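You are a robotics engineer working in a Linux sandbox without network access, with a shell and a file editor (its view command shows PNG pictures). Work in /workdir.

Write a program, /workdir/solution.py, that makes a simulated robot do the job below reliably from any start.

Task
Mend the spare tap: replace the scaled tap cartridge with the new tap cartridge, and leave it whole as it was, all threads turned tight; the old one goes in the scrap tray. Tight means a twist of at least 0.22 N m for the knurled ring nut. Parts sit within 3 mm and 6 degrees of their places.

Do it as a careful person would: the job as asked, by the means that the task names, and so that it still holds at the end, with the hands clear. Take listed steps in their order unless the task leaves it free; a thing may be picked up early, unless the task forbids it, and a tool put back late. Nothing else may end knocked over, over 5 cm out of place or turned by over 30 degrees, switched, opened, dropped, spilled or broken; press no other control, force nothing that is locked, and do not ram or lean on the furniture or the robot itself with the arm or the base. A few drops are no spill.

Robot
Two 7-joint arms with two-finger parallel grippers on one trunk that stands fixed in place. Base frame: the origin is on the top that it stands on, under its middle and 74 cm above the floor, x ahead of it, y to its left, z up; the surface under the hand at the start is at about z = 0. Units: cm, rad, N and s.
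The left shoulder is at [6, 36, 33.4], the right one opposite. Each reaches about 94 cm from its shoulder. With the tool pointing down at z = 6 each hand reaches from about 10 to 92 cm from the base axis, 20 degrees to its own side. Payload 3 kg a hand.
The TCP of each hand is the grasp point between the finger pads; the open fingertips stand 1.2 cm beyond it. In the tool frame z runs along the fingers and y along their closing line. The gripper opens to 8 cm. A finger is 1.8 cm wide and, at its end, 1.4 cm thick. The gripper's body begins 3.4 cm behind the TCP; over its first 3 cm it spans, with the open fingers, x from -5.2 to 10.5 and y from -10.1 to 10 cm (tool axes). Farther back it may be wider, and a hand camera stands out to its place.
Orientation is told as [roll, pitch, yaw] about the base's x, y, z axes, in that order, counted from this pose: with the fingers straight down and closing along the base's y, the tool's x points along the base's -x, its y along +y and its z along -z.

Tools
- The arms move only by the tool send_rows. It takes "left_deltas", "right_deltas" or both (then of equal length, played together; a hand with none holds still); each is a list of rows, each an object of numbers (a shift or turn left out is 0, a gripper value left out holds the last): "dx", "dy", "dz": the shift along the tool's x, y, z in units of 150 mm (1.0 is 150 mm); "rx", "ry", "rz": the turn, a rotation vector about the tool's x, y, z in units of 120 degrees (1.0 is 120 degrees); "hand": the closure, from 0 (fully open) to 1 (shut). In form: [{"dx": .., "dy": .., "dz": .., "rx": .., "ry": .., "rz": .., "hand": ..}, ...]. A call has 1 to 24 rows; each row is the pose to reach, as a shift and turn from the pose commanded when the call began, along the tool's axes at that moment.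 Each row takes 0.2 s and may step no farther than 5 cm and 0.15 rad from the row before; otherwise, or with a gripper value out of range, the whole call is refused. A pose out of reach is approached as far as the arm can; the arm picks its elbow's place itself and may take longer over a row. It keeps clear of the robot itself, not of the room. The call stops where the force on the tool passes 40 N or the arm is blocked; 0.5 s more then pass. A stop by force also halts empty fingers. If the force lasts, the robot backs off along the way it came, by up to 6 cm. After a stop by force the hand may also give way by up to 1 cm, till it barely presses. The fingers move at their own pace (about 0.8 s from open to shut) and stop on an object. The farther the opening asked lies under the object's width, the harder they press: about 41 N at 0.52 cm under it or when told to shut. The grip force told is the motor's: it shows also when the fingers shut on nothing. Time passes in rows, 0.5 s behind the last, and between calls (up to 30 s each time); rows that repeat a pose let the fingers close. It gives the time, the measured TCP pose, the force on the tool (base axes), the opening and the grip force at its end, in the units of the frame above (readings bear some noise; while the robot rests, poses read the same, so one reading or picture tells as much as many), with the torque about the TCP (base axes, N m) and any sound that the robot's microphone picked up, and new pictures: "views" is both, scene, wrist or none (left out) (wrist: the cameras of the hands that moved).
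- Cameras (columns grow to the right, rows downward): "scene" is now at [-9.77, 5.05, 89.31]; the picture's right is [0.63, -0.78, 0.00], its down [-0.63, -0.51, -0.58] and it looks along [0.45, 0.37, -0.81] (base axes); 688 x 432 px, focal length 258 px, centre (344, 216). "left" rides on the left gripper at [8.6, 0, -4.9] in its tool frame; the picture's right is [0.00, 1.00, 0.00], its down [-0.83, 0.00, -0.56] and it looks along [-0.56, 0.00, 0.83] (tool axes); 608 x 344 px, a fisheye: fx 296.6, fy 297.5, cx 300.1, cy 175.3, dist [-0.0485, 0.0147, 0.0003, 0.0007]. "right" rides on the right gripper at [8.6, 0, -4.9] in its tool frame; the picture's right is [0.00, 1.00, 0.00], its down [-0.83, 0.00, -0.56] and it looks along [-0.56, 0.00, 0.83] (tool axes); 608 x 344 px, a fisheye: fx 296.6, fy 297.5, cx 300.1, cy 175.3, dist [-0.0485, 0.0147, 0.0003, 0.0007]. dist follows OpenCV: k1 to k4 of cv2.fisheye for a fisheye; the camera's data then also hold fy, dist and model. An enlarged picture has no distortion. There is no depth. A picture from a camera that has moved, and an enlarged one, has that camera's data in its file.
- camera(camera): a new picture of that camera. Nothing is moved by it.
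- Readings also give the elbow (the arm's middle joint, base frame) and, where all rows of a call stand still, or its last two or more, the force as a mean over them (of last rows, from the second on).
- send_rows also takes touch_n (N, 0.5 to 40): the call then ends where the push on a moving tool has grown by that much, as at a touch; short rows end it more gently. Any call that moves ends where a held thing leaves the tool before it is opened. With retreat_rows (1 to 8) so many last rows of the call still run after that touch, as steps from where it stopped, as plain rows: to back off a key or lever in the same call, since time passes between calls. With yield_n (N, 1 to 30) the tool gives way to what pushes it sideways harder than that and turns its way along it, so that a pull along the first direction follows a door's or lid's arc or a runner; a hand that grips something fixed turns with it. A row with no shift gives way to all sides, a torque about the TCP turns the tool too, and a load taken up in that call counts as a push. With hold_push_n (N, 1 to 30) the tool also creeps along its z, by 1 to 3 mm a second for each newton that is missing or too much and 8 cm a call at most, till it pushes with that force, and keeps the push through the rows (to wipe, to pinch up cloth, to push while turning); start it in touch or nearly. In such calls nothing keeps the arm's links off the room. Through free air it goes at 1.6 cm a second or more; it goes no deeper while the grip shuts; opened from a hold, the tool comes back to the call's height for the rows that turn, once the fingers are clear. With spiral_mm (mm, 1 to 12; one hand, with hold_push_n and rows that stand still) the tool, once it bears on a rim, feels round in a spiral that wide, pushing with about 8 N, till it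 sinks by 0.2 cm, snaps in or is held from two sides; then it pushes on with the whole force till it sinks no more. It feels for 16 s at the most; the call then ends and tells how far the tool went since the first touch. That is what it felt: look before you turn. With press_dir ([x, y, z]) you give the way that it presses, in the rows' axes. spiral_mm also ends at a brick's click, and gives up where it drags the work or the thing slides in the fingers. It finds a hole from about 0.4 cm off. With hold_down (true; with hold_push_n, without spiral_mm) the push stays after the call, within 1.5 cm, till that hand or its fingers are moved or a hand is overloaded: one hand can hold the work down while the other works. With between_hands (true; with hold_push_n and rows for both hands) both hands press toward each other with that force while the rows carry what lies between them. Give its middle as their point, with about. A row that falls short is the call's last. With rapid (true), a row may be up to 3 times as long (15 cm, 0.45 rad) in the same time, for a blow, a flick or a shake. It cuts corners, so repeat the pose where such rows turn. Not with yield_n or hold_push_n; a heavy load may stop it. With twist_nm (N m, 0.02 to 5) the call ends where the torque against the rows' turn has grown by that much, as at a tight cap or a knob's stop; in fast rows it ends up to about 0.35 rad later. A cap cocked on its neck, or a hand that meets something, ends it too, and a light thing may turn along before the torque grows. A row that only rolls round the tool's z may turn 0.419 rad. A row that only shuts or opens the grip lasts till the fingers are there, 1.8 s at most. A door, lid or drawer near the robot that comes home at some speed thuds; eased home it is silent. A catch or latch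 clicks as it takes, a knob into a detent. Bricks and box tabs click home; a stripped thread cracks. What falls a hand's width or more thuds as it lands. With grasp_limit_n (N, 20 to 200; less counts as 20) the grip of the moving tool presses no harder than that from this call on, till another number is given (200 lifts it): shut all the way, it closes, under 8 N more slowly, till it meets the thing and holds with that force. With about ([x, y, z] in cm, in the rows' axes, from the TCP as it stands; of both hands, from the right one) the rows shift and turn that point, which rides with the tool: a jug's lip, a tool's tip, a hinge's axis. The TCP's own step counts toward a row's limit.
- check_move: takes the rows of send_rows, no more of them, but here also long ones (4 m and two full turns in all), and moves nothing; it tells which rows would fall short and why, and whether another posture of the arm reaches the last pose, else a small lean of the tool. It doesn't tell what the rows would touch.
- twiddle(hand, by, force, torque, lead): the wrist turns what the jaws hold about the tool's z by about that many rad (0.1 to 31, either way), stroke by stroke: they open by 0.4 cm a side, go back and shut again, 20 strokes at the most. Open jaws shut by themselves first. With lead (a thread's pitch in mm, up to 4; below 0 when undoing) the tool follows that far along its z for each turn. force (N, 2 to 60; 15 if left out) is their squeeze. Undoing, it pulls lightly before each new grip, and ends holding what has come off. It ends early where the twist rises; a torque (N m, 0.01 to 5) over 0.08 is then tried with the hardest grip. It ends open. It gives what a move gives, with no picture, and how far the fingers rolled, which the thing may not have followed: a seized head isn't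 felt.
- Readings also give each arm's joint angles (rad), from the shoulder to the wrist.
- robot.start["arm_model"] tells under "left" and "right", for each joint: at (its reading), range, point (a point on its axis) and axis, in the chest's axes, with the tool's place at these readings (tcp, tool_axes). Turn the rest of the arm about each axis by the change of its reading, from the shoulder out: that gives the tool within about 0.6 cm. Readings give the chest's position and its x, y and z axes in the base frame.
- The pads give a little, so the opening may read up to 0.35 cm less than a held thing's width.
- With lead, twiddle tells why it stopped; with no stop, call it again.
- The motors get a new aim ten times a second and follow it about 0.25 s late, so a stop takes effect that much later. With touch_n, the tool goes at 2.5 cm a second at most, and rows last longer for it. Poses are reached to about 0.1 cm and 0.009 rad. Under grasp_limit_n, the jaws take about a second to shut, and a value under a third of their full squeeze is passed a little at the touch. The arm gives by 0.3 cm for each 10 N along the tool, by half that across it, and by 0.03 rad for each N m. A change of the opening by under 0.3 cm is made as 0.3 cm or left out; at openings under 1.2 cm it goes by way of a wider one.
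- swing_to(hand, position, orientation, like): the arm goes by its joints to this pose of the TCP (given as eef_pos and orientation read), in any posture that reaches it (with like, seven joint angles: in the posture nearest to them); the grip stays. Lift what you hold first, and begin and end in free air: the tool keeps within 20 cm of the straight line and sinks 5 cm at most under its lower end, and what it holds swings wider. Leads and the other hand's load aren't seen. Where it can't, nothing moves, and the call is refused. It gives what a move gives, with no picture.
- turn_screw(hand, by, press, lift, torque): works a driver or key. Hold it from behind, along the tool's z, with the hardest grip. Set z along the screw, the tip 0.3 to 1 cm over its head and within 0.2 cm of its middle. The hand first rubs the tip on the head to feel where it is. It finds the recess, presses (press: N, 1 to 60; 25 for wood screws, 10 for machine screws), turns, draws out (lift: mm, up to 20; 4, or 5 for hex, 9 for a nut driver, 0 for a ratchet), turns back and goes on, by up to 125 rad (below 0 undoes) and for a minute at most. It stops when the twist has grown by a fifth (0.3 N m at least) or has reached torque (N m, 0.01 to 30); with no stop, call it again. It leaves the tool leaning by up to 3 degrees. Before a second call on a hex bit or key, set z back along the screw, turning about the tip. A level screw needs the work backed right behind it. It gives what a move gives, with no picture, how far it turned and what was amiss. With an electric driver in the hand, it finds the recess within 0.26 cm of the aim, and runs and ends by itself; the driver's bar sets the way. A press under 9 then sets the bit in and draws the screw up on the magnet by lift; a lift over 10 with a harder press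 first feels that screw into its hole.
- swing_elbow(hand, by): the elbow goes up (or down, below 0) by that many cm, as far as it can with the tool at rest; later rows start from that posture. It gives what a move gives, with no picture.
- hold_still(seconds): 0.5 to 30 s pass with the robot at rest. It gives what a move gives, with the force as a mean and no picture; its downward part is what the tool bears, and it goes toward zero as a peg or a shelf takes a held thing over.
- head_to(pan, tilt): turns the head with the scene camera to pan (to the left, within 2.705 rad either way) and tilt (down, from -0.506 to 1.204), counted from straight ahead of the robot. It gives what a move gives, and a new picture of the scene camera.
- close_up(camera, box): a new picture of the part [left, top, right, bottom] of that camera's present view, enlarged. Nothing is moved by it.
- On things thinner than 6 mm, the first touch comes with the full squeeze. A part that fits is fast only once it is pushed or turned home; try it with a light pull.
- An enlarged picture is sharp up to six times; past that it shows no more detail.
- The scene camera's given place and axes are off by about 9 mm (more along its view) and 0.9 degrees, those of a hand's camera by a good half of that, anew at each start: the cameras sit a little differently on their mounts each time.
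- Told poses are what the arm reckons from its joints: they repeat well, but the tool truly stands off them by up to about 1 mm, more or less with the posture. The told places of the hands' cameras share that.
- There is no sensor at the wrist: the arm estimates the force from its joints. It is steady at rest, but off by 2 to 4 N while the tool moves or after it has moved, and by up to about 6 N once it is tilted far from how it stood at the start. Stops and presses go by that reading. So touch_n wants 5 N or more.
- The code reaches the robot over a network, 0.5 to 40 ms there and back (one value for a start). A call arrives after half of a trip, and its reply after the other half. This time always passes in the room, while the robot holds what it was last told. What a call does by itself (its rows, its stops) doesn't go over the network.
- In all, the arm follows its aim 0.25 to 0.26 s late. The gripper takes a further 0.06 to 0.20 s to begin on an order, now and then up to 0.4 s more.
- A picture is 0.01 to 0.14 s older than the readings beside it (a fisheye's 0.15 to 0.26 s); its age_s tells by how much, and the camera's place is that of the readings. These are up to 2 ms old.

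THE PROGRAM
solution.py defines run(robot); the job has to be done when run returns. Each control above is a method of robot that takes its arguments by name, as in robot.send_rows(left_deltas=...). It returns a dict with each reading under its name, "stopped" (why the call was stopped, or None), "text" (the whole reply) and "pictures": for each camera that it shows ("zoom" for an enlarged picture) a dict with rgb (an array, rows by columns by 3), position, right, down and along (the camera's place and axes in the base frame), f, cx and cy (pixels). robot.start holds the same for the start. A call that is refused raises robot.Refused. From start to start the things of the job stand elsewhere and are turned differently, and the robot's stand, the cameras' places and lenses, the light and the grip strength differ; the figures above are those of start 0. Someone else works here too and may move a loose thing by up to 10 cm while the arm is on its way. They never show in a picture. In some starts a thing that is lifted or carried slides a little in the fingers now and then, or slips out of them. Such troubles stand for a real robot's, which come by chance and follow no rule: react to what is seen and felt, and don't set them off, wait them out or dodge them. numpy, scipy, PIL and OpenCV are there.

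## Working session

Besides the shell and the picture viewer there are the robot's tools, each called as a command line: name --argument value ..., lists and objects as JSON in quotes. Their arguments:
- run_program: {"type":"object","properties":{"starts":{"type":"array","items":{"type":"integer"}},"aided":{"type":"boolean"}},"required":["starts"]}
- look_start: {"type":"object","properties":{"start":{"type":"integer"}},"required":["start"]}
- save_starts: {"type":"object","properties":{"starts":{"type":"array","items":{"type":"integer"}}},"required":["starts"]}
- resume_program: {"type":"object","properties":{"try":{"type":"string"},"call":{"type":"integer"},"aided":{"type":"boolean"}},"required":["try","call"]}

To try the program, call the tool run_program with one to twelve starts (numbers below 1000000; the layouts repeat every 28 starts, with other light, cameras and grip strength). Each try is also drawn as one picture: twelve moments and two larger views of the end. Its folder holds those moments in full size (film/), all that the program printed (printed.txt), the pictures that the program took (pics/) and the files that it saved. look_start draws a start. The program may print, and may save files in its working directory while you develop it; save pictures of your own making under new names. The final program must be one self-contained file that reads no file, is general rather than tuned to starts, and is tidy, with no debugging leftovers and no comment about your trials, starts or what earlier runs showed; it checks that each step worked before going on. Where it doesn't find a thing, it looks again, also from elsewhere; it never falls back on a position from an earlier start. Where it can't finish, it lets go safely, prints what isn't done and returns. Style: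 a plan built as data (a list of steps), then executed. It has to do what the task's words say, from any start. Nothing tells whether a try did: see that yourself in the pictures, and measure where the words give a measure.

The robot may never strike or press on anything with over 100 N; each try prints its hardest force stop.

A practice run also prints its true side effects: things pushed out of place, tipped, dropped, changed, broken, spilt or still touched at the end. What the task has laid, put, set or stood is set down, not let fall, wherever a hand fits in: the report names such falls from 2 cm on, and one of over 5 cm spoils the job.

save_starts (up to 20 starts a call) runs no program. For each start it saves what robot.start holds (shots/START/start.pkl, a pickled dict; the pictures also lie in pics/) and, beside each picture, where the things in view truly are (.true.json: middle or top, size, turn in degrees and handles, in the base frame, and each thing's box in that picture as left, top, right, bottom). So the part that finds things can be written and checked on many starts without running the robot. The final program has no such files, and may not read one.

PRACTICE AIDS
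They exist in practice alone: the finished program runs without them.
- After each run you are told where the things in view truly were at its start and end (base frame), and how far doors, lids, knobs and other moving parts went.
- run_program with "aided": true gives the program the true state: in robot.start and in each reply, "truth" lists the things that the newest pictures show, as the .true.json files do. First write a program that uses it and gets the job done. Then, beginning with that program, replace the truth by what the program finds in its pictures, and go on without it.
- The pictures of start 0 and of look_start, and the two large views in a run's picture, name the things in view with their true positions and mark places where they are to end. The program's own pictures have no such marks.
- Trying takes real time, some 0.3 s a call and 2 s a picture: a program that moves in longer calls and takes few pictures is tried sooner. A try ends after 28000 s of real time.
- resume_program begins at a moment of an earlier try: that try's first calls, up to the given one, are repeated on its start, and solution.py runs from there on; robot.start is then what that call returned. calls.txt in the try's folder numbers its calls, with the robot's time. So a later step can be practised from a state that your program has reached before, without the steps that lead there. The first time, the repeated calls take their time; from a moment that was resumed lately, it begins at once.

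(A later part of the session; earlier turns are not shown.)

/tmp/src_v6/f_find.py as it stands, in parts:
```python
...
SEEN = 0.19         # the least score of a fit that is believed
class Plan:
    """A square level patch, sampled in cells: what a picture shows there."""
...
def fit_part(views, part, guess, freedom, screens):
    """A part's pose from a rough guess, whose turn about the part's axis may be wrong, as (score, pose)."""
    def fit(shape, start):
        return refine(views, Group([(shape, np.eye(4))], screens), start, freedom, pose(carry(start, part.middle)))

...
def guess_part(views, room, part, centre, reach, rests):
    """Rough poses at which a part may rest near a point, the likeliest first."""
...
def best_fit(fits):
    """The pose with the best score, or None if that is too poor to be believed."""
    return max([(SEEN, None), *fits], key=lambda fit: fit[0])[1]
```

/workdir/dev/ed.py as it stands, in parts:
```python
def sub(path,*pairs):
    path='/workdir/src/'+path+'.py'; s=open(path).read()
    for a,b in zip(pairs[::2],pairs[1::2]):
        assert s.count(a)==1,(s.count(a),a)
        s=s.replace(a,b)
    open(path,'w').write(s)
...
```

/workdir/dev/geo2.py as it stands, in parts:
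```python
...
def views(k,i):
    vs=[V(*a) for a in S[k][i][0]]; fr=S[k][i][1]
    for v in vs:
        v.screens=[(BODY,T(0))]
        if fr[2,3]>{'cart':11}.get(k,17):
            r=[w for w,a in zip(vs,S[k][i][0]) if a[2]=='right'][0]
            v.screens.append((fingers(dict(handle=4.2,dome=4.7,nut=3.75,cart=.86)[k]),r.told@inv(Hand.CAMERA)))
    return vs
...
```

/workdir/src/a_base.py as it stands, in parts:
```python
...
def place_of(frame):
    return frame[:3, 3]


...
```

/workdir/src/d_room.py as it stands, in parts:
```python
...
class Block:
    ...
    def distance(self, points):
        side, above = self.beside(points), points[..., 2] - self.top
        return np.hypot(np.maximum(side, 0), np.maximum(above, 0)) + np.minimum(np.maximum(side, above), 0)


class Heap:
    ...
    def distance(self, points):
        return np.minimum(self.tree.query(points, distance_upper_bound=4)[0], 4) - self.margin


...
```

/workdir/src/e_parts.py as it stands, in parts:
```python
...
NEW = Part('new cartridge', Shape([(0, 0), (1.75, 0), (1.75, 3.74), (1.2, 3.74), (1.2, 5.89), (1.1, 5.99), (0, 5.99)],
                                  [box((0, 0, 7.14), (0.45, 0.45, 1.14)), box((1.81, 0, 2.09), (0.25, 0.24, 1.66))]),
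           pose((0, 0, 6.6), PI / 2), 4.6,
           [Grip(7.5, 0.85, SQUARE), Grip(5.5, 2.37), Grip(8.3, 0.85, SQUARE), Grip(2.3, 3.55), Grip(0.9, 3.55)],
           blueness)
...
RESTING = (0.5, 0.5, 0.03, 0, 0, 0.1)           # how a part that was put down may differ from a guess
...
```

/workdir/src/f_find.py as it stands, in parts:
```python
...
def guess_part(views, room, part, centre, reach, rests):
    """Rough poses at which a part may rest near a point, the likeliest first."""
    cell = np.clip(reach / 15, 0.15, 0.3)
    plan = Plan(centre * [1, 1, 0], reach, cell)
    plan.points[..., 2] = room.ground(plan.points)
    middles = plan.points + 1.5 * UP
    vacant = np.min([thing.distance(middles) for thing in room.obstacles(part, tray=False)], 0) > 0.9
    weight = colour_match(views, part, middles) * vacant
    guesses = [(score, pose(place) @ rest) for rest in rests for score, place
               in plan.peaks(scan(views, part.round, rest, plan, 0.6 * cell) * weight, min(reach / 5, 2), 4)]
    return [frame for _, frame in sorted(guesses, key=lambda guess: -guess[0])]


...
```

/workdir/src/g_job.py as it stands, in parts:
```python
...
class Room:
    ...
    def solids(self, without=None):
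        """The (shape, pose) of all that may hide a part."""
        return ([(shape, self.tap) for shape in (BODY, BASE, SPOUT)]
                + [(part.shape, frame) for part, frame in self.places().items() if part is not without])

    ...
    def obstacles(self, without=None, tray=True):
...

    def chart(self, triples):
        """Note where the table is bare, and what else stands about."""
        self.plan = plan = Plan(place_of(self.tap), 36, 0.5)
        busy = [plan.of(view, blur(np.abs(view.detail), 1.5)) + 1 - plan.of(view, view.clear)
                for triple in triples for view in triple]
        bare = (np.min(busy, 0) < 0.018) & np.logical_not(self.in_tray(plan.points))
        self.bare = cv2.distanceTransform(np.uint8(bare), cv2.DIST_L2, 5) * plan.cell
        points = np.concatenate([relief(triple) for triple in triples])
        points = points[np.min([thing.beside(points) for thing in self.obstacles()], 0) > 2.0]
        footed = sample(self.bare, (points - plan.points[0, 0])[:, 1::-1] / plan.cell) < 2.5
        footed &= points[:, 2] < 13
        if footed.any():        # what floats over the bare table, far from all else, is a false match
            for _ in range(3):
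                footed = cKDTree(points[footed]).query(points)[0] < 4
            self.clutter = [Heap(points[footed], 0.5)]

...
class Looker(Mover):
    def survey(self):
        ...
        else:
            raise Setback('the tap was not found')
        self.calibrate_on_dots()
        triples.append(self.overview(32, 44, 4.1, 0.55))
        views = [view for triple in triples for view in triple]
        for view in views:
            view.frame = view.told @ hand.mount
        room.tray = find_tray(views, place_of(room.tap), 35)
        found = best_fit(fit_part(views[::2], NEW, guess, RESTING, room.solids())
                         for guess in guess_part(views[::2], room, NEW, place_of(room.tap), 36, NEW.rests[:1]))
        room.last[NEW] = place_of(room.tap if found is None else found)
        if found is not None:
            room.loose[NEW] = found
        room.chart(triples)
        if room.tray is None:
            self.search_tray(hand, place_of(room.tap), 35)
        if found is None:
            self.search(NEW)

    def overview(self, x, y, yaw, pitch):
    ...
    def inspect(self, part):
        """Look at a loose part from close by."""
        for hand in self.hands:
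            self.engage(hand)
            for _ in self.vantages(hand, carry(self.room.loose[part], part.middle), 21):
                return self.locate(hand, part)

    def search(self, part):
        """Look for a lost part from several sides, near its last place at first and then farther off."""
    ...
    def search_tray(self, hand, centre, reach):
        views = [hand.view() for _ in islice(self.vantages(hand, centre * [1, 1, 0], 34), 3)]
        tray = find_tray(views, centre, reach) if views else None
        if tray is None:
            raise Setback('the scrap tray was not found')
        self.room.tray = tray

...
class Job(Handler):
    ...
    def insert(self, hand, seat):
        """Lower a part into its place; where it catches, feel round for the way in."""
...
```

```bash
cd /workdir && sed -n 440,870p src/g_job.py
```

```text
        hand.shut()
        if not hand.grips():
            if part in room.loose:
                room.miss(part)
            raise Setback(f'the fingers missed the {part.name}')
        return frame

    def pick(self, hand, part, use):
        """Grip a part and lift it. False if this hand has no grasp of that use for it."""
        room = self.room
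        grasp = self.approach(hand, part, use)
        if grasp is None:
            return False
        with room.trying(room.places()[part] @ grasp.frame):
            frame = self.grip(hand, part, grasp)
        room.snags.clear()
        if part in room.mounted:
            self.lift_off(hand, part)
        else:
            del room.loose[part]
            hand.holds(part, inv(hand.pose) @ frame)
            hand.move(raised(hand.aim, 2.0), step=1.0, touch_n=20)
        return True

    def lift_off(self, hand, part):
        """Draw a gripped part off the tap."""
        room = self.room
        rise = self.unscrew(hand) if part is NUT else 0.0
        hand.holds(part, pose(-UP * part.grips[0].height, yaw_of(inv(hand.aim) @ room.tap @ part.seat)))
        if hand.feel(raised(hand.aim, 0.8), 32, 0.2):
            hand.part = None
            raise Setback(f'the {part.name} does not come off')
        room.mounted.remove(part)
        hand.move(raised(hand.aim, part.entry - rise), step=1.0, touch_n=20)

    def regrip_nut(self, hand, wrist, force):
        """Open, turn the wrist back to this angle and take the nut again, square on the tap's axis."""
        hand.open(hand.width + 1.4)
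        hand.roll(hand.sense * (wrist - hand.wrist))
        hand.settle(pose(carry(self.room.tap @ NUT.seat, UP * (NUT.grips[0].height + THREAD)), yaw_of(hand.aim)))
        hand.shut(force)
        if not hand.grips():
            raise Setback('the fingers missed the ring nut')

    def unscrew(self, hand):
        """Turn the nut until a light pull lifts it; gives how high it then is over its seat."""
        low, high = hand.stroke
        rise = 0.0
        for _ in range(9):
            self.regrip_nut(hand, high, 200)
            start = hand.aim
            if rise > THREAD - 0.01:
                if not hand.feel(raised(start, 0.7), 12, 0.15):
                    return rise + 0.7
                hand.move(start)
            gain = min(PITCH * (high - low) / (2 * PI), THREAD - rise)
            if hand.roll(high - low, gain)['short']:
                raise Setback('the ring nut does not turn')
            rise += gain
        raise Setback('the ring nut does not come off')

    def hold(self, hand, part, uses=(MOUNT,)):
        """Get a part into one hand, in a grasp of these uses. One that is ill placed is first put down better."""
        wanted = [(hand, use) for use in uses]
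        others = [(each, use) for use in USES[1:] for each in self.hands if (each, use) not in wanted]
        for _ in range(7):
            holder = next((each for each in self.hands if each.part is part), None)
            if holder is None:
                holder, use = self.take(part, wanted + others)
                if (holder, use) in wanted:
                    return
            self.set_aside(holder, hand)
        raise Setback(f'the {part.name} could not be taken squarely')

    def take(self, part, choices):
        """Pick a part up by the first choice (hand, use) that has a grasp for it; gives that choice."""
        room = self.room
        for remedy in (self.inspect, self.drag_free, self.inspect, self.drag_free, None):
            if part not in room.places():
                self.search(part)
            for hand, use in choices[:1] if part in room.mounted else choices:
                if self.pick(hand, part, use):
                    return hand, use
            if remedy and part in room.loose:
                remedy(part)
        raise Setback(f'no hand can get at the {part.name}')

    def presses(self, part, obstacles):
        """Ways (cost, hand, gap, pose) to rest the shut fingertips, or one of the open ones, on a loose part."""
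        frame = self.room.loose[part]
        points = carry(frame, part.points)
        for _ in range(2000):
            along, yaw, pitch = self.dice.uniform([0.2, -PI, -0.7], [1, PI, SLANT])
            side, top = self.dice.integers(-1, 2), carry(frame, along * part.middle)
            top[2] = points[norm((points - top)[:, :2], axis=1) < 1.6, 2].max() + 0.9 * abs(np.sin(pitch))
            first = pose(top, yaw) @ pitched(pitch) @ pose((0, 4.7 * side, 1.2))
            body = carry(raised(first, -0.4), hand_points(8 * abs(side)))
            space = min(clearance(obstacles, body), body[:, 2].min()) if body[:, 2].min() > 0.5 else 0
            if space > 0.2:
                cost = 0.7 * abs(pitch) + 0.5 * abs(side) - min(space, 2)
                yield from ((cost, hand, 8 * abs(side), first) for hand in self.hands if hand.suits(first))

    def slides(self, part, obstacles):
        """Straight shifts (cost, shift) of a loose part over the table: cheap if they end where it is easy to grip."""
        frame = self.room.loose[part]
        points, middle = carry(frame, part.points), carry(frame, part.middle)
        points = points[points[:, 2] > self.room.ground(middle) + 0.5]
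        snug = min(clearance(obstacles, points), 0.3)
        grasps = [grasp for use in USES for grasp in part.grasps(frame[2, :3], use)]
        for heading in ALL_ROUND:
            for length in (1.5, 3, 4.5, 6, 7.5):
                shift = pose(yaw=heading)[:3, 0] * length
                if clearance(obstacles, points + shift) < snug:
                    break
                ease = sum(self.leeway(hand, pose(shift) @ frame @ grasp.frame, grasp.grip.width, obstacles) > 0.6
                           for hand in self.hands for grasp in grasps[::len(grasps) // 30 + 1])
                free = min(thing.beside(middle + shift) for thing in obstacles if thing.top > 5)
                yield -np.sqrt(ease) - 0.3 * min(free, 8) - 0.05 * length, shift

    def drags(self, part):
        """Ways (cost, hand, gap, its first pose, its last) to draw a loose part to where it is easier to grip."""
        obstacles = self.room.obstacles(part)
        slides = self.ranked(self.slides(part, obstacles))
        for strain, hand, gap, first in self.ranked(self.presses(part, obstacles))[:80]:
            body = carry(raised(first, -0.4), hand_points(gap))
            for cost, shift in slides:
                passing = np.concatenate([body + share * shift for share in (0.25, 0.5, 0.75, 1)])
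                if hand.suits(pose(shift) @ first) and clearance(obstacles, passing) > 0.2:
                    yield strain + cost, hand, gap, first, pose(shift) @ first
                    break

    def drag_free(self, part):
        """Draw a part that no hand can grip a little way over the table, under a fingertip."""
        room = self.room
        for _, hand, gap, first, last in sorted(self.ranked(self.drags(part))[:50], key=lambda way: way[1] is self.left):
            self.engage(hand)
            if self.find_way(hand, raised(first, 6), first, last, raised(last, 8)):
                self.travel(hand, raised(first, 6))
                hand.open(gap)
                room.last[part] = place_of(room.loose.pop(part))
                push = {'hold_push_n': 6} if hand.feel(raised(first, -0.8), 6, 0.3) else {'touch_n': 10}
                hand.play(hand.route([last @ inv(first) @ hand.aim], 0.4), **push)
                hand.move(raised(hand.aim, 8), step=2.0)
                hand.open()
                return

    def choose_spot(self, hand, places, obstacles, serves=lambda spot: True):
        """The held part's pose at the best of some places (cost, point) where it can be put down, or None."""
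        part, points, checks = hand.part, hand.points(2.0), 0
        rest = part.put_down(inv(hand.load), hand.width)[1]
        places = self.ranked(places)
        for _, place in places[:60] + places[60:700:3]:
            options = []
            for yaw in ALL_ROUND:
                spot = pose(place - carry(pose(yaw=yaw) @ rest, part.middle) * [1, 1, 0], yaw) @ rest
                goal = spot @ inv(hand.load)
                if hand.suits(goal):
                    foot = min(thing.beside(carry(spot, part.points)).min() for thing in obstacles)
                    space = min(clearance(obstacles, swept(goal, points)), foot)
                    strain = 0.25 * hand.turn_to(goal) + 3 * max(0.8 - hand.wrist_room(goal), 0)
                    if space > 0.7:
                        options.append((strain - space - 0.2 * min(foot, 6), spot, goal))
            for _, spot, goal in islice((option for option in self.ranked(options) if serves(option[1])), 2):
                if self.find_way(hand, raised(goal, 4), goal, near(goal), hover(goal)):
                    return spot
                checks += 1
            if checks > 40:
                break
        return None

    def table_spot(self, hand, taker, foreseen=()):
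        """A pose for the held part on the bare table, from which the taker can get a better grasp of it."""
        room, part = self.room, hand.part
        obstacles = [*room.obstacles(), *foreseen]
        cells, bare = room.plan.points[::3, ::3].reshape(-1, 3), room.bare[::3, ::3].ravel()
        free = np.min([thing.beside(cells) for thing in obstacles], 0)
        handy = (bare > 1.5) & (free > part.radius + 1) & (cells[:, 0] > 10) & (cells[:, 0] < room.tap[0, 3] + 12)
        cells, bare = cells[handy], bare[handy]
        free = np.min([thing.beside(cells) - (5 if thing.top > 5 else 0) for thing in obstacles], 0)
        stretch = np.array([[each.arm_at(pose(cell))[0] for each in (hand, taker)] for cell in cells])
        costs = (0.12 * norm(cells - place_of(room.tap), axis=1) - 0.8 * np.minimum(free, 6)
                 - 1.5 * np.minimum(bare, 3.2) + 40 * np.maximum(np.abs(stretch - 0.68) - 0.2, 0).max(1)
                 + 0.4 * np.maximum(np.abs(cells[:, 0] - (room.tap[0, 3] + 20) / 2) - (room.tap[0, 3] - 12) / 2, 0))
        use, rest = part.put_down(inv(hand.load), hand.width)
        better = self.grasps(taker, part, UP if use == STAND else rest[2, :3], use - 1)

        def serves(spot):
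            frame = pose(place_of(spot) * [1, 1, 0], yaw_of(spot)) if use == STAND else spot
            return any(self.leeway(taker, frame @ each.frame, each.grip.width, obstacles) > 0.6 for each in better)

        places = list(zip(costs, cells))
        spot = self.choose_spot(hand, places, obstacles, serves)
        if spot is None:
            spot = self.choose_spot(hand, places, obstacles)
        if spot is None:
            raise Setback(f'there is no room for the {part.name}')
        return spot

    def set_down(self, hand, spot):
        """Lower the held part until it meets the table, let go, and see where it is."""
        room, part = self.room, hand.part
        self.sight_load(hand)
        goal, upright = spot @ inv(hand.load), tilt_of(spot) < 1
        hand.move(raised(goal, 0.6), step=1.0, touch_n=8)
        for _ in range(2):
            touched = hand.feel(raised(goal, -0.9 * upright), 6, 0.12)
            over = place_of(hand.pose)[2] - place_of(goal)[2]
            if over < 0.3:
                break
        if upright and not touched or over > 0.6:
            raise Setback(f'the {part.name} did not come to rest')
        room.last[part] = place = place_of(hand.pose @ hand.load)
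        if upright:
            room.loose[part] = pose((*place[:2], room.ground(place)), yaw_of(spot))
        hand.open(hand.gap + 2.0)
        hand.move(near(hand.aim), hover(hand.aim), step=2.0)
        if upright:
            self.locate(hand, part)
        else:
            self.search(part)

    def set_aside(self, hand, taker, foreseen=()):
        self.sight_load(hand)
        spot = self.table_spot(hand, taker, foreseen)
        self.travel(hand, raised(spot @ inv(hand.load), 4))
        self.set_down(hand, spot)

    def let_go(self, hand):
        """Lower whatever the hand holds, however it lies in the fingers; onto the bare table if there is a way."""
        part = hand.part
        with suppress(Setback):
            self.travel(hand, raised(self.table_spot(hand, self.right) @ inv(hand.load), 5))
        hand.feel(raised(hand.aim, 1.0 - place_of(hand.aim)[2]), 6, 0.2)
        self.room.last[part] = place_of(hand.pose)
        hand.open(hand.gap + 2.0)
        hand.move(raised(hand.aim, 10), step=2.0)


# ---------------------------------------------------------------- the job

class Job(Handler):
    def take_off(self, part):
        self.hold(self.right, part)
        scrapped = Block(self.room.tray, (0, 0), 3.0, 8.8)
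        self.set_aside(self.right, self.right, foreseen=[scrapped])

    def scrap(self, part):
        room = self.room
        for hand in self.hands:
            if self.setbacks > 2 and room.scrapped(part):
                return
            self.hold(hand, part, (MOUNT, LAY, STAND, SHIFT))
            self.sight_load(hand)
            spot = self.reach_tray(hand)
            if spot is not None:
                self.set_down(hand, spot)
                if room.scrapped(part):
                    return
        raise Setback(f'the {part.name} is not in the tray')

    def reach_tray(self, hand):
        """Carry the held part to a spot over the tray, wherever that now is. None if the hand cannot get there."""
        room = self.room
        for _ in range(4):
            before = room.tray
            places = [(np.hypot(x, 2 * y), carry(before, (x, y, TRAY_FLOOR)))
                      for x, y in grid(span(3.4, 1.7), span(1.7, 1.7))]
            spot = self.choose_spot(hand, places, room.obstacles())
            if spot is None:
                return None
            self.travel(hand, raised(spot @ inv(hand.load), 4))
            tray = find_tray([hand.view()], place_of(before), 12)
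            if tray is not None and apart(tray, before) < 0.8:
                return spot
            self.search_tray(hand, place_of(before), 14)
        raise Setback('the tray does not stay in one place')

    def mount(self, part):
        room, hand = self.room, self.right
        self.hold(hand, part)
        self.sight_load(hand)
        seat = raised(part.seat, THREAD if part is NUT else 0)
        if not part.keyed:
            wrist = hand.stroke[0] if part is NUT else np.clip(hand.wrist, -2.5, 1)
            seat = seat @ pose(yaw=hand.sense * (wrist - hand.wrist_at(room.tap @ seat @ inv(hand.load))))
        entry = part.seat[2, 3] + part.entry - seat[2, 3]
        self.travel(hand, raised(room.tap @ seat @ inv(hand.load), entry + 2.0))
        self.sight_load(hand)
        self.sight_tap(hand)
        goal = room.tap @ seat @ inv(hand.load)
        hand.move(raised(goal, entry + 0.4), step=1.0)
        hand.settle(raised(goal, entry + 0.4))
        self.link.heard = ''
        self.insert(hand, room.tap @ seat)
        if part is DOME:
            self.snap_home(hand)
        if part is NUT:
            self.screw_home(hand)
        else:
            room.mounted.append(part)
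        hand.open(hand.width + 2.0)
        hand.move(raised(hand.aim, 7.0), step=2.0)
        self.check_seat(hand, part)

    def insert(self, hand, seat):
        """Lower a part into its place; where it catches, feel round for the way in."""
        goal, slack = seat @ inv(hand.load), 0.3 if hand.part is NUT else 0.7
        for _ in range(3):
            hand.feel(raised(goal, -0.4), 6, 0.25)
            if hand.pose[2, 3] - goal[2, 3] > 0.3:
                hand.press(8, spiral_mm=3)
            if hand.pose[2, 3] - goal[2, 3] < slack:
                return
            self.sight_load(hand)
            goal[:3, 3] = *place_of(hand.pose)[:2], place_of(seat @ inv(hand.load))[2]
        raise Setback(f'the {hand.part.name} does not go into its place')

    def snap_home(self, hand):
        for force, options in ((22, {}), (30, {}), (30, {'spiral_mm': 1.5})):
            hand.press(force, **options)
            if 'snap' in self.link.heard:
                return
        raise Setback(f'the {hand.part.name} does not snap on')

    def screw_home(self, hand):
        """Start the nut under a light push, run it down, and tighten it."""
        low, high = hand.stroke
        turned = high - hand.wrist
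        hand.roll(-turned, step=0.3, hold_push_n=6)
        self.room.mounted.append(NUT)
        for _ in range(9):
            rise = max(THREAD - PITCH * turned / (2 * PI), 0)
            self.regrip_nut(hand, low, 27)
            stiff = hand.roll(low - high, -min(PITCH * (high - low) / (2 * PI), rise), twist_nm=0.35)['stopped']
            turned += hand.wrist - low
            if (stiff and turned > 15 or turned > 22) and self.tighten(hand) > TIGHT:
                return
        raise Setback('the ring nut does not come tight')

    def tighten(self, hand):
        """Turn on in small steps, in which the pads slip over a tight nut's knurl. Gives the twist that it bore."""
        self.regrip_nut(hand, -2.0, 32)
        twists, gaps = [hand.read('wrist_torque')[2]], []
        for _ in range(10):
            hand.roll(-0.08)
            twists.append(hand.read('wrist_torque')[2])
            gaps.append(hand.gap)
        hand.open(hand.width + 2.0)
        idle = (twists[0] + hand.read('wrist_torque')[2]) / 2
        return np.sort(twists)[-3:].mean() - idle if np.ptp(gaps) > 0.05 else 0.0

    def check_seat(self, hand, part):
        """See that a part sits level and at its height on the tap."""
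        room = self.room
        seat = room.tap @ part.seat
        view = hand.zoom(carry(seat, UP * (part.height - 1.5)), 4.0)
        frame, score = refine([view], part.among(room.solids(part)), seat, part.limit((0.02, 0.02, 0.3, 0.03, 0.03, 0.05)))
        off = inv(seat) @ frame
        if score < SEEN or norm(place_of(off)) > 0.28 or tilt_of(off) > 0.08 or abs(yaw_of(off)) > 0.08:
            raise Setback(f'the {part.name} is not on its seat')

    def clear_away(self):
        for hand in self.hands:
            self.withdraw(hand)

    def come_free(self, misheld):
        """After a setback: back off, and take note of a part that fell or has to be put down."""
        for hand in sorted(self.hands, key=lambda each: each.part is not None):
            self.link.call('hold_still', seconds=1.0)
            hand.aim = hand.pose
            if hand.part and hand.gap < 0.25:
                self.room.last[hand.part] = place_of(hand.pose)
                hand.part = None
            if hand.part is None:
                hand.open(min(max(hand.gap, hand.width + 1.4), 8))
            else:
                misheld, hand.width = misheld or not hand.grips(), hand.gap
            if place_of(hand.aim)[2] < 24 or tilt_of(hand.aim) > 0.6:
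                hand.play(hand.route([near(hand.aim), hover(hand.aim)], 1.0), touch_n=25)
            if hand.part and misheld:
                self.let_go(hand)

    def attempt(self, step):
        trouble = None
        for self.setbacks in range(10):
            try:
                if trouble:
                    self.come_free(isinstance(trouble, Misheld))
                return step.action(self, *step.parts)
            except Setback as setback:
                print(f'{step.title}: {setback}')
                trouble = setback
        raise Failure('it went wrong too often')

    def give_up(self):
        """Leave nothing in the fingers, and the hands clear."""
        for action in (lambda: self.come_free(True), self.clear_away):
            with suppress(Setback):
                if self.room.bare is not None:
                    action()


Step = namedtuple('Step', 'title action parts', defaults=[()])

PLAN = [
    Step('look the table over', Job.survey),
    Step('take the handle off', Job.take_off, [HANDLE]),
    Step('take the dome cover off', Job.take_off, [DOME]),
    Step('unscrew the ring nut', Job.take_off, [NUT]),
    Step('put the scaled cartridge in the scrap tray', Job.scrap, [OLD]),
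    Step('put the new cartridge in', Job.mount, [NEW]),
    Step('screw the ring nut on tight', Job.mount, [NUT]),
    Step('press the dome cover on', Job.mount, [DOME]),
    Step('put the handle on', Job.mount, [HANDLE]),
    Step('take the hands away', Job.clear_away),
]


def run(robot):
    job = Job(robot)
    for number, step in enumerate(PLAN):
        try:
            job.attempt(step)
        except Failure as failure:
            job.give_up()
            print(f'Stopped: {failure}. Not done: ' + '; '.join(rest.title for rest in PLAN[number:]))
            return
    print('The tap is mended.')
```

```bash
cd /workdir && cp -r src /tmp/src_v7 && cat dev/ed.py dev/mk.sh dev/hook.py && python - <<'E'
import sys; sys.path.insert(0,'dev')
from ed import *
sub('g_job','''        found = best_fit(fit_part(views[::2], NEW, guess, RESTING, room.solids())
                         for guess in guess_part(views[::2], room, NEW, place_of(room.tap), 36, NEW.rests[:1]))
        room.last[NEW] = place_of(room.tap if found is None else found)
        if found is not None:
            room.loose[NEW] = found
        room.chart(triples)
        if room.tray is None:
            self.search_tray(hand, place_of(room.tap), 35)
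        if found is None:
            self.search(NEW)
''','''        guesses = guess_part(views[::2], room, NEW, place_of(room.tap), 36, NEW.rests[:1])
        score, room.loose[NEW] = max((fit_part(views[::2], NEW, guess, RESTING, room.solids(NEW)) for guess in guesses),
                                     key=lambda fit: fit[0], default=(0, room.tap))
        doubtful = score < 1.3 * SEEN
        room.last[NEW] = place_of(room.tap if doubtful else room.loose[NEW])
        room.chart(triples, NEW if doubtful else None)
        if room.tray is None:
            self.search_tray(hand, place_of(room.tap), 35)
        if doubtful:
            self.inspect(NEW)
            room.chart(triples)
''','''    def chart(self, triples):
        """Note where the table is bare, and what else stands about."""
        self.plan = plan = Plan(place_of(self.tap), 36, 0.5)
''','''    def chart(self, triples, doubtful=None):
        """Note where the table is bare, and what else stands about; a doubtful part counts as clutter."""
        self.plan = plan = Plan(place_of(self.tap), 36, 0.5)
        self.clutter = []
''','''for thing in self.obstacles()], 0) > 2.0]''','''for thing in self.obstacles(doubtful)], 0) > 2.0]''')
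sub('f_find','''    vacant = np.min([thing.distance(middles) for thing in room.obstacles(part, tray=False)], 0) > 0.9
''','''    known = [thing for thing in room.obstacles(part, tray=False) if part is not NEW or thing not in room.clutter]
    vacant = np.min([thing.distance(middles) for thing in known], 0) > 0.9
''')
E
ls | head -50; ls runs 2>/dev/null | tail -5
```

```text
def sub(path,*pairs):
    path='/workdir/src/'+path+'.py'; s=open(path).read()
    for a,b in zip(pairs[::2],pairs[1::2]):
        assert s.count(a)==1,(s.count(a),a)
        s=s.replace(a,b)
    open(path,'w').write(s)
def between(path,a,b,new):
    path='/workdir/src/'+path+'.py'; s=open(path).read()
    assert s.count(a)==1,(s.count(a),a)
    i=s.index(a); j=s.index(b,i+len(a)) if b else len(s)
    open(path,'w').write(s[:i]+new+s[j:])
cd /workdir; cat src/a_base.py src/c_view.py src/d_room.py src/e_parts.py src/b_hand.py src/f_find.py src/g_job.py > solution.py
[ "$1" = final ] || sed "s/__INJECT__/[$2]/" dev/hook.py >> solution.py
python3 -c "exec(open('solution.py').read())"


# ======== development hooks
import pickle, hashlib, traceback, time, functools
LOG, EV, T0, STACK, CUR = [], [], time.time(), [], {}
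np.set_printoptions(precision=2, suppress=True, linewidth=200)
_call = Link.call
def _logged(self, name, **a):
    r = _call(self, name, **a)
    rec = {k: v for k, v in r.items() if k != 'pictures'}
    rec['pictures'] = {k: dict({a_: b for a_, b in p.items() if a_ != 'rgb'}, md5=hashlib.md5(np.ascontiguousarray(p['rgb']).tobytes()).hexdigest()) for k, p in (r.get('pictures') or {}).items()}
    LOG.append(dict(n=len(LOG) + 1, name=name, args=a, tag='/'.join(STACK), reply=rec, real=time.time() - T0, state=_state()))
    return r
Link.call = _logged
def _state():
    j = CUR.get('job')
    if j is None or not hasattr(j, 'room'): return None
    return dict(tap=j.room.tap, tray=j.room.tray, loose={p.name: f for p, f in j.room.loose.items()}, mounted=[p.name for p in j.room.mounted], last={p.name: f for p, f in j.room.last.items()},
                hands={h.side: dict(aim=h.aim, pose=h.pose, gap=h.gap, mount=h.mount, cast=h.cast, part=h.part and h.part.name, load=h.load) for h in j.hands})
def _wrap(name):
    f = getattr(Job, name)
    @functools.wraps(f)
    def g(self, *a, **k):
        CUR['job'] = self; STACK.append(name + ''.join(':' + (x.name if isinstance(x, Part) else x.side) for x in a if isinstance(x, (Part, Hand)))); n0 = len(LOG); f0 = len(FITS); t = time.process_time(); err = None
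        res = None
        try:
            res = f(self, *a, **k); return res
        except Exception as e: err = repr(e); raise
        finally:
            EV.append(dict(name=STACK[-1], path='/'.join(STACK), n0=n0, n=len(LOG), cpu=time.process_time() - t, err=err, state=_state(), clock=self.right.link.reading['clock'], res=res if isinstance(res, (float, bool, np.ndarray)) else None, fits=FITS[f0:])); STACK.pop()
    setattr(Job, name, g)
FITS = []
_refine = refine
def refine(*a, **k):
    r = _refine(*a, **k); FITS.append(round(float(r[1]), 2)); return r
for _n in [n for c in Job.__mro__[:-1] for n, f in vars(c).items() if callable(f) and n not in ('__init__', 'ranked', 'find_way', 'vantages', 'other', 'leeway', 'grasps', 'attempt', 'drags', 'presses', 'slides')]: _wrap(_n)
PLAN = [s._replace(action=getattr(Job, s.action.__name__)) for s in PLAN]
_run = run
def run(robot):
    try: _run(robot)
    except Exception: print(traceback.format_exc()[-600:])
    print('real', round(time.time() - T0))
    pickle.dump(LOG, open('log.pkl', 'wb')); pickle.dump(EV, open('ev.pkl', 'wb'))
    j = CUR['job']; pickle.dump(dict(bare=j.room.bare, pts=j.room.clutter[0].tree.data if j.room.clutter else None), open('room.pkl', 'wb'))

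# ---- injected drops
INJECT = __INJECT__
NAMES={'handle':'tap handle','dome cover':'dome cover','ring nut':'knurled ring nut','new cartridge':'new tap cartridge','scaled cartridge':'scaled tap cartridge'}
def _truth(part):
    for r in LOG[::-1]:
        T = r['reply'].get('truth') or []
        if isinstance(T, dict): T = sum(T.values(), [])
        for t in T:
            if t['name'] == NAMES[part.name]: return f"{t['centre']} t{t['tilt']}"
_travel = Job.travel
def _inject(self, hand, goal):
    if 'rng' not in CUR:
        CUR['rng'] = np.random.default_rng(int(hashlib.md5(np.ascontiguousarray(self.right.lens['rgb']).tobytes()).hexdigest()[:8], 16)); CUR['done'] = set()
    key = STACK[0] if STACK else ''
    if hand.part and key not in CUR['done'] and 'let_go' not in '/'.join(STACK):
        CUR['done'].add(key); rng = CUR['rng']; modes = [m for m in INJECT if m != 'drag']; mode = modes[rng.integers(len(modes))]
        part = hand.part; way = self.find_way(hand, goal); g = None
        if mode == 'tilt':
            spot = self.table_spot(hand, self.right); g = raised(spot @ inv(hand.load), 9); _travel(self, hand, g)
            for a in (1.5, 1.3, 1.1, 0.9, 0.7):
                t = g @ pitched(a)
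                if hand.reaches(t) and clearance(self.room.obstacles(), carry(t, hand.points())) > 1: hand.move(t); break
        else:
            poses = hand.route(way, 2.0); hand.play(poses[:max(1, int(rng.uniform(0.1, 1) * len(poses)))][::1])
        hand.part = None; hand.open(min(hand.gap + 1.5, 8)); hand.shut(); self.link.call('hold_still', seconds=1.0)
        print('INJ', mode, part.name[:6], len(LOG), '->', _truth(part))
        hand.part = part; CUR['fresh'] = True
        raise Setback('injected')
    return _travel(self, hand, goal)
_take, _drag = Job.take, Job.drag_free
def _dragged(self, part):
    before = _truth(part); n = len(LOG); _drag(self, part)
    rows = [r for r in LOG[n:] if 'hold_push_n' in r['args']]
    d = [np.round(15 * np.linalg.norm([list(r['args'].values())[0][-1][k] for k in ('dx', 'dy', 'dz')]), 1) for r in rows]
    print('DRAG', part.name[:6], n, before, '->', _truth(part), d)
def _forced(self, part, choices):
    if CUR.pop('fresh', None) and 'drag' in INJECT:
        self.search(part); self.inspect(part); self.drag_free(part)
    return _take(self, part, choices)
Job.drag_free = _dragged
if INJECT:
    Job.travel = _inject; Job.take = _forced
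    PLAN = PLAN[:1] + [Step('new', Job.take_off, [NEW])] + [s._replace(title=s.parts[0].name[:6]) for s in PLAN[1:5]]
    _attempt = Job.attempt
    def _tolerant(self, step):
        try: _attempt(self, step)
        except Failure as f:
            print('FAILED', step.title, f, len(LOG))
            if not step.parts or step.parts[0] in self.room.mounted: raise
            with suppress(Setback): self.come_free(True)
    Job.attempt = _tolerant
    _print = print
    def print(*a):
        t = ' '.join(map(str, a))
        if 'injected' not in t: _print(t[:110] if 'Traceback' not in t and 'File' not in t else t)
dev
pics
runs
shots
solution.py
src
start0
tune1.txt
tune2.txt
032_start73
032_start74
032_start75
032_start76
033_start0
```

```bash
cd /workdir && sh dev/mk.sh dev "'drop','tilt','drag'"
```

```text
(no output)
```

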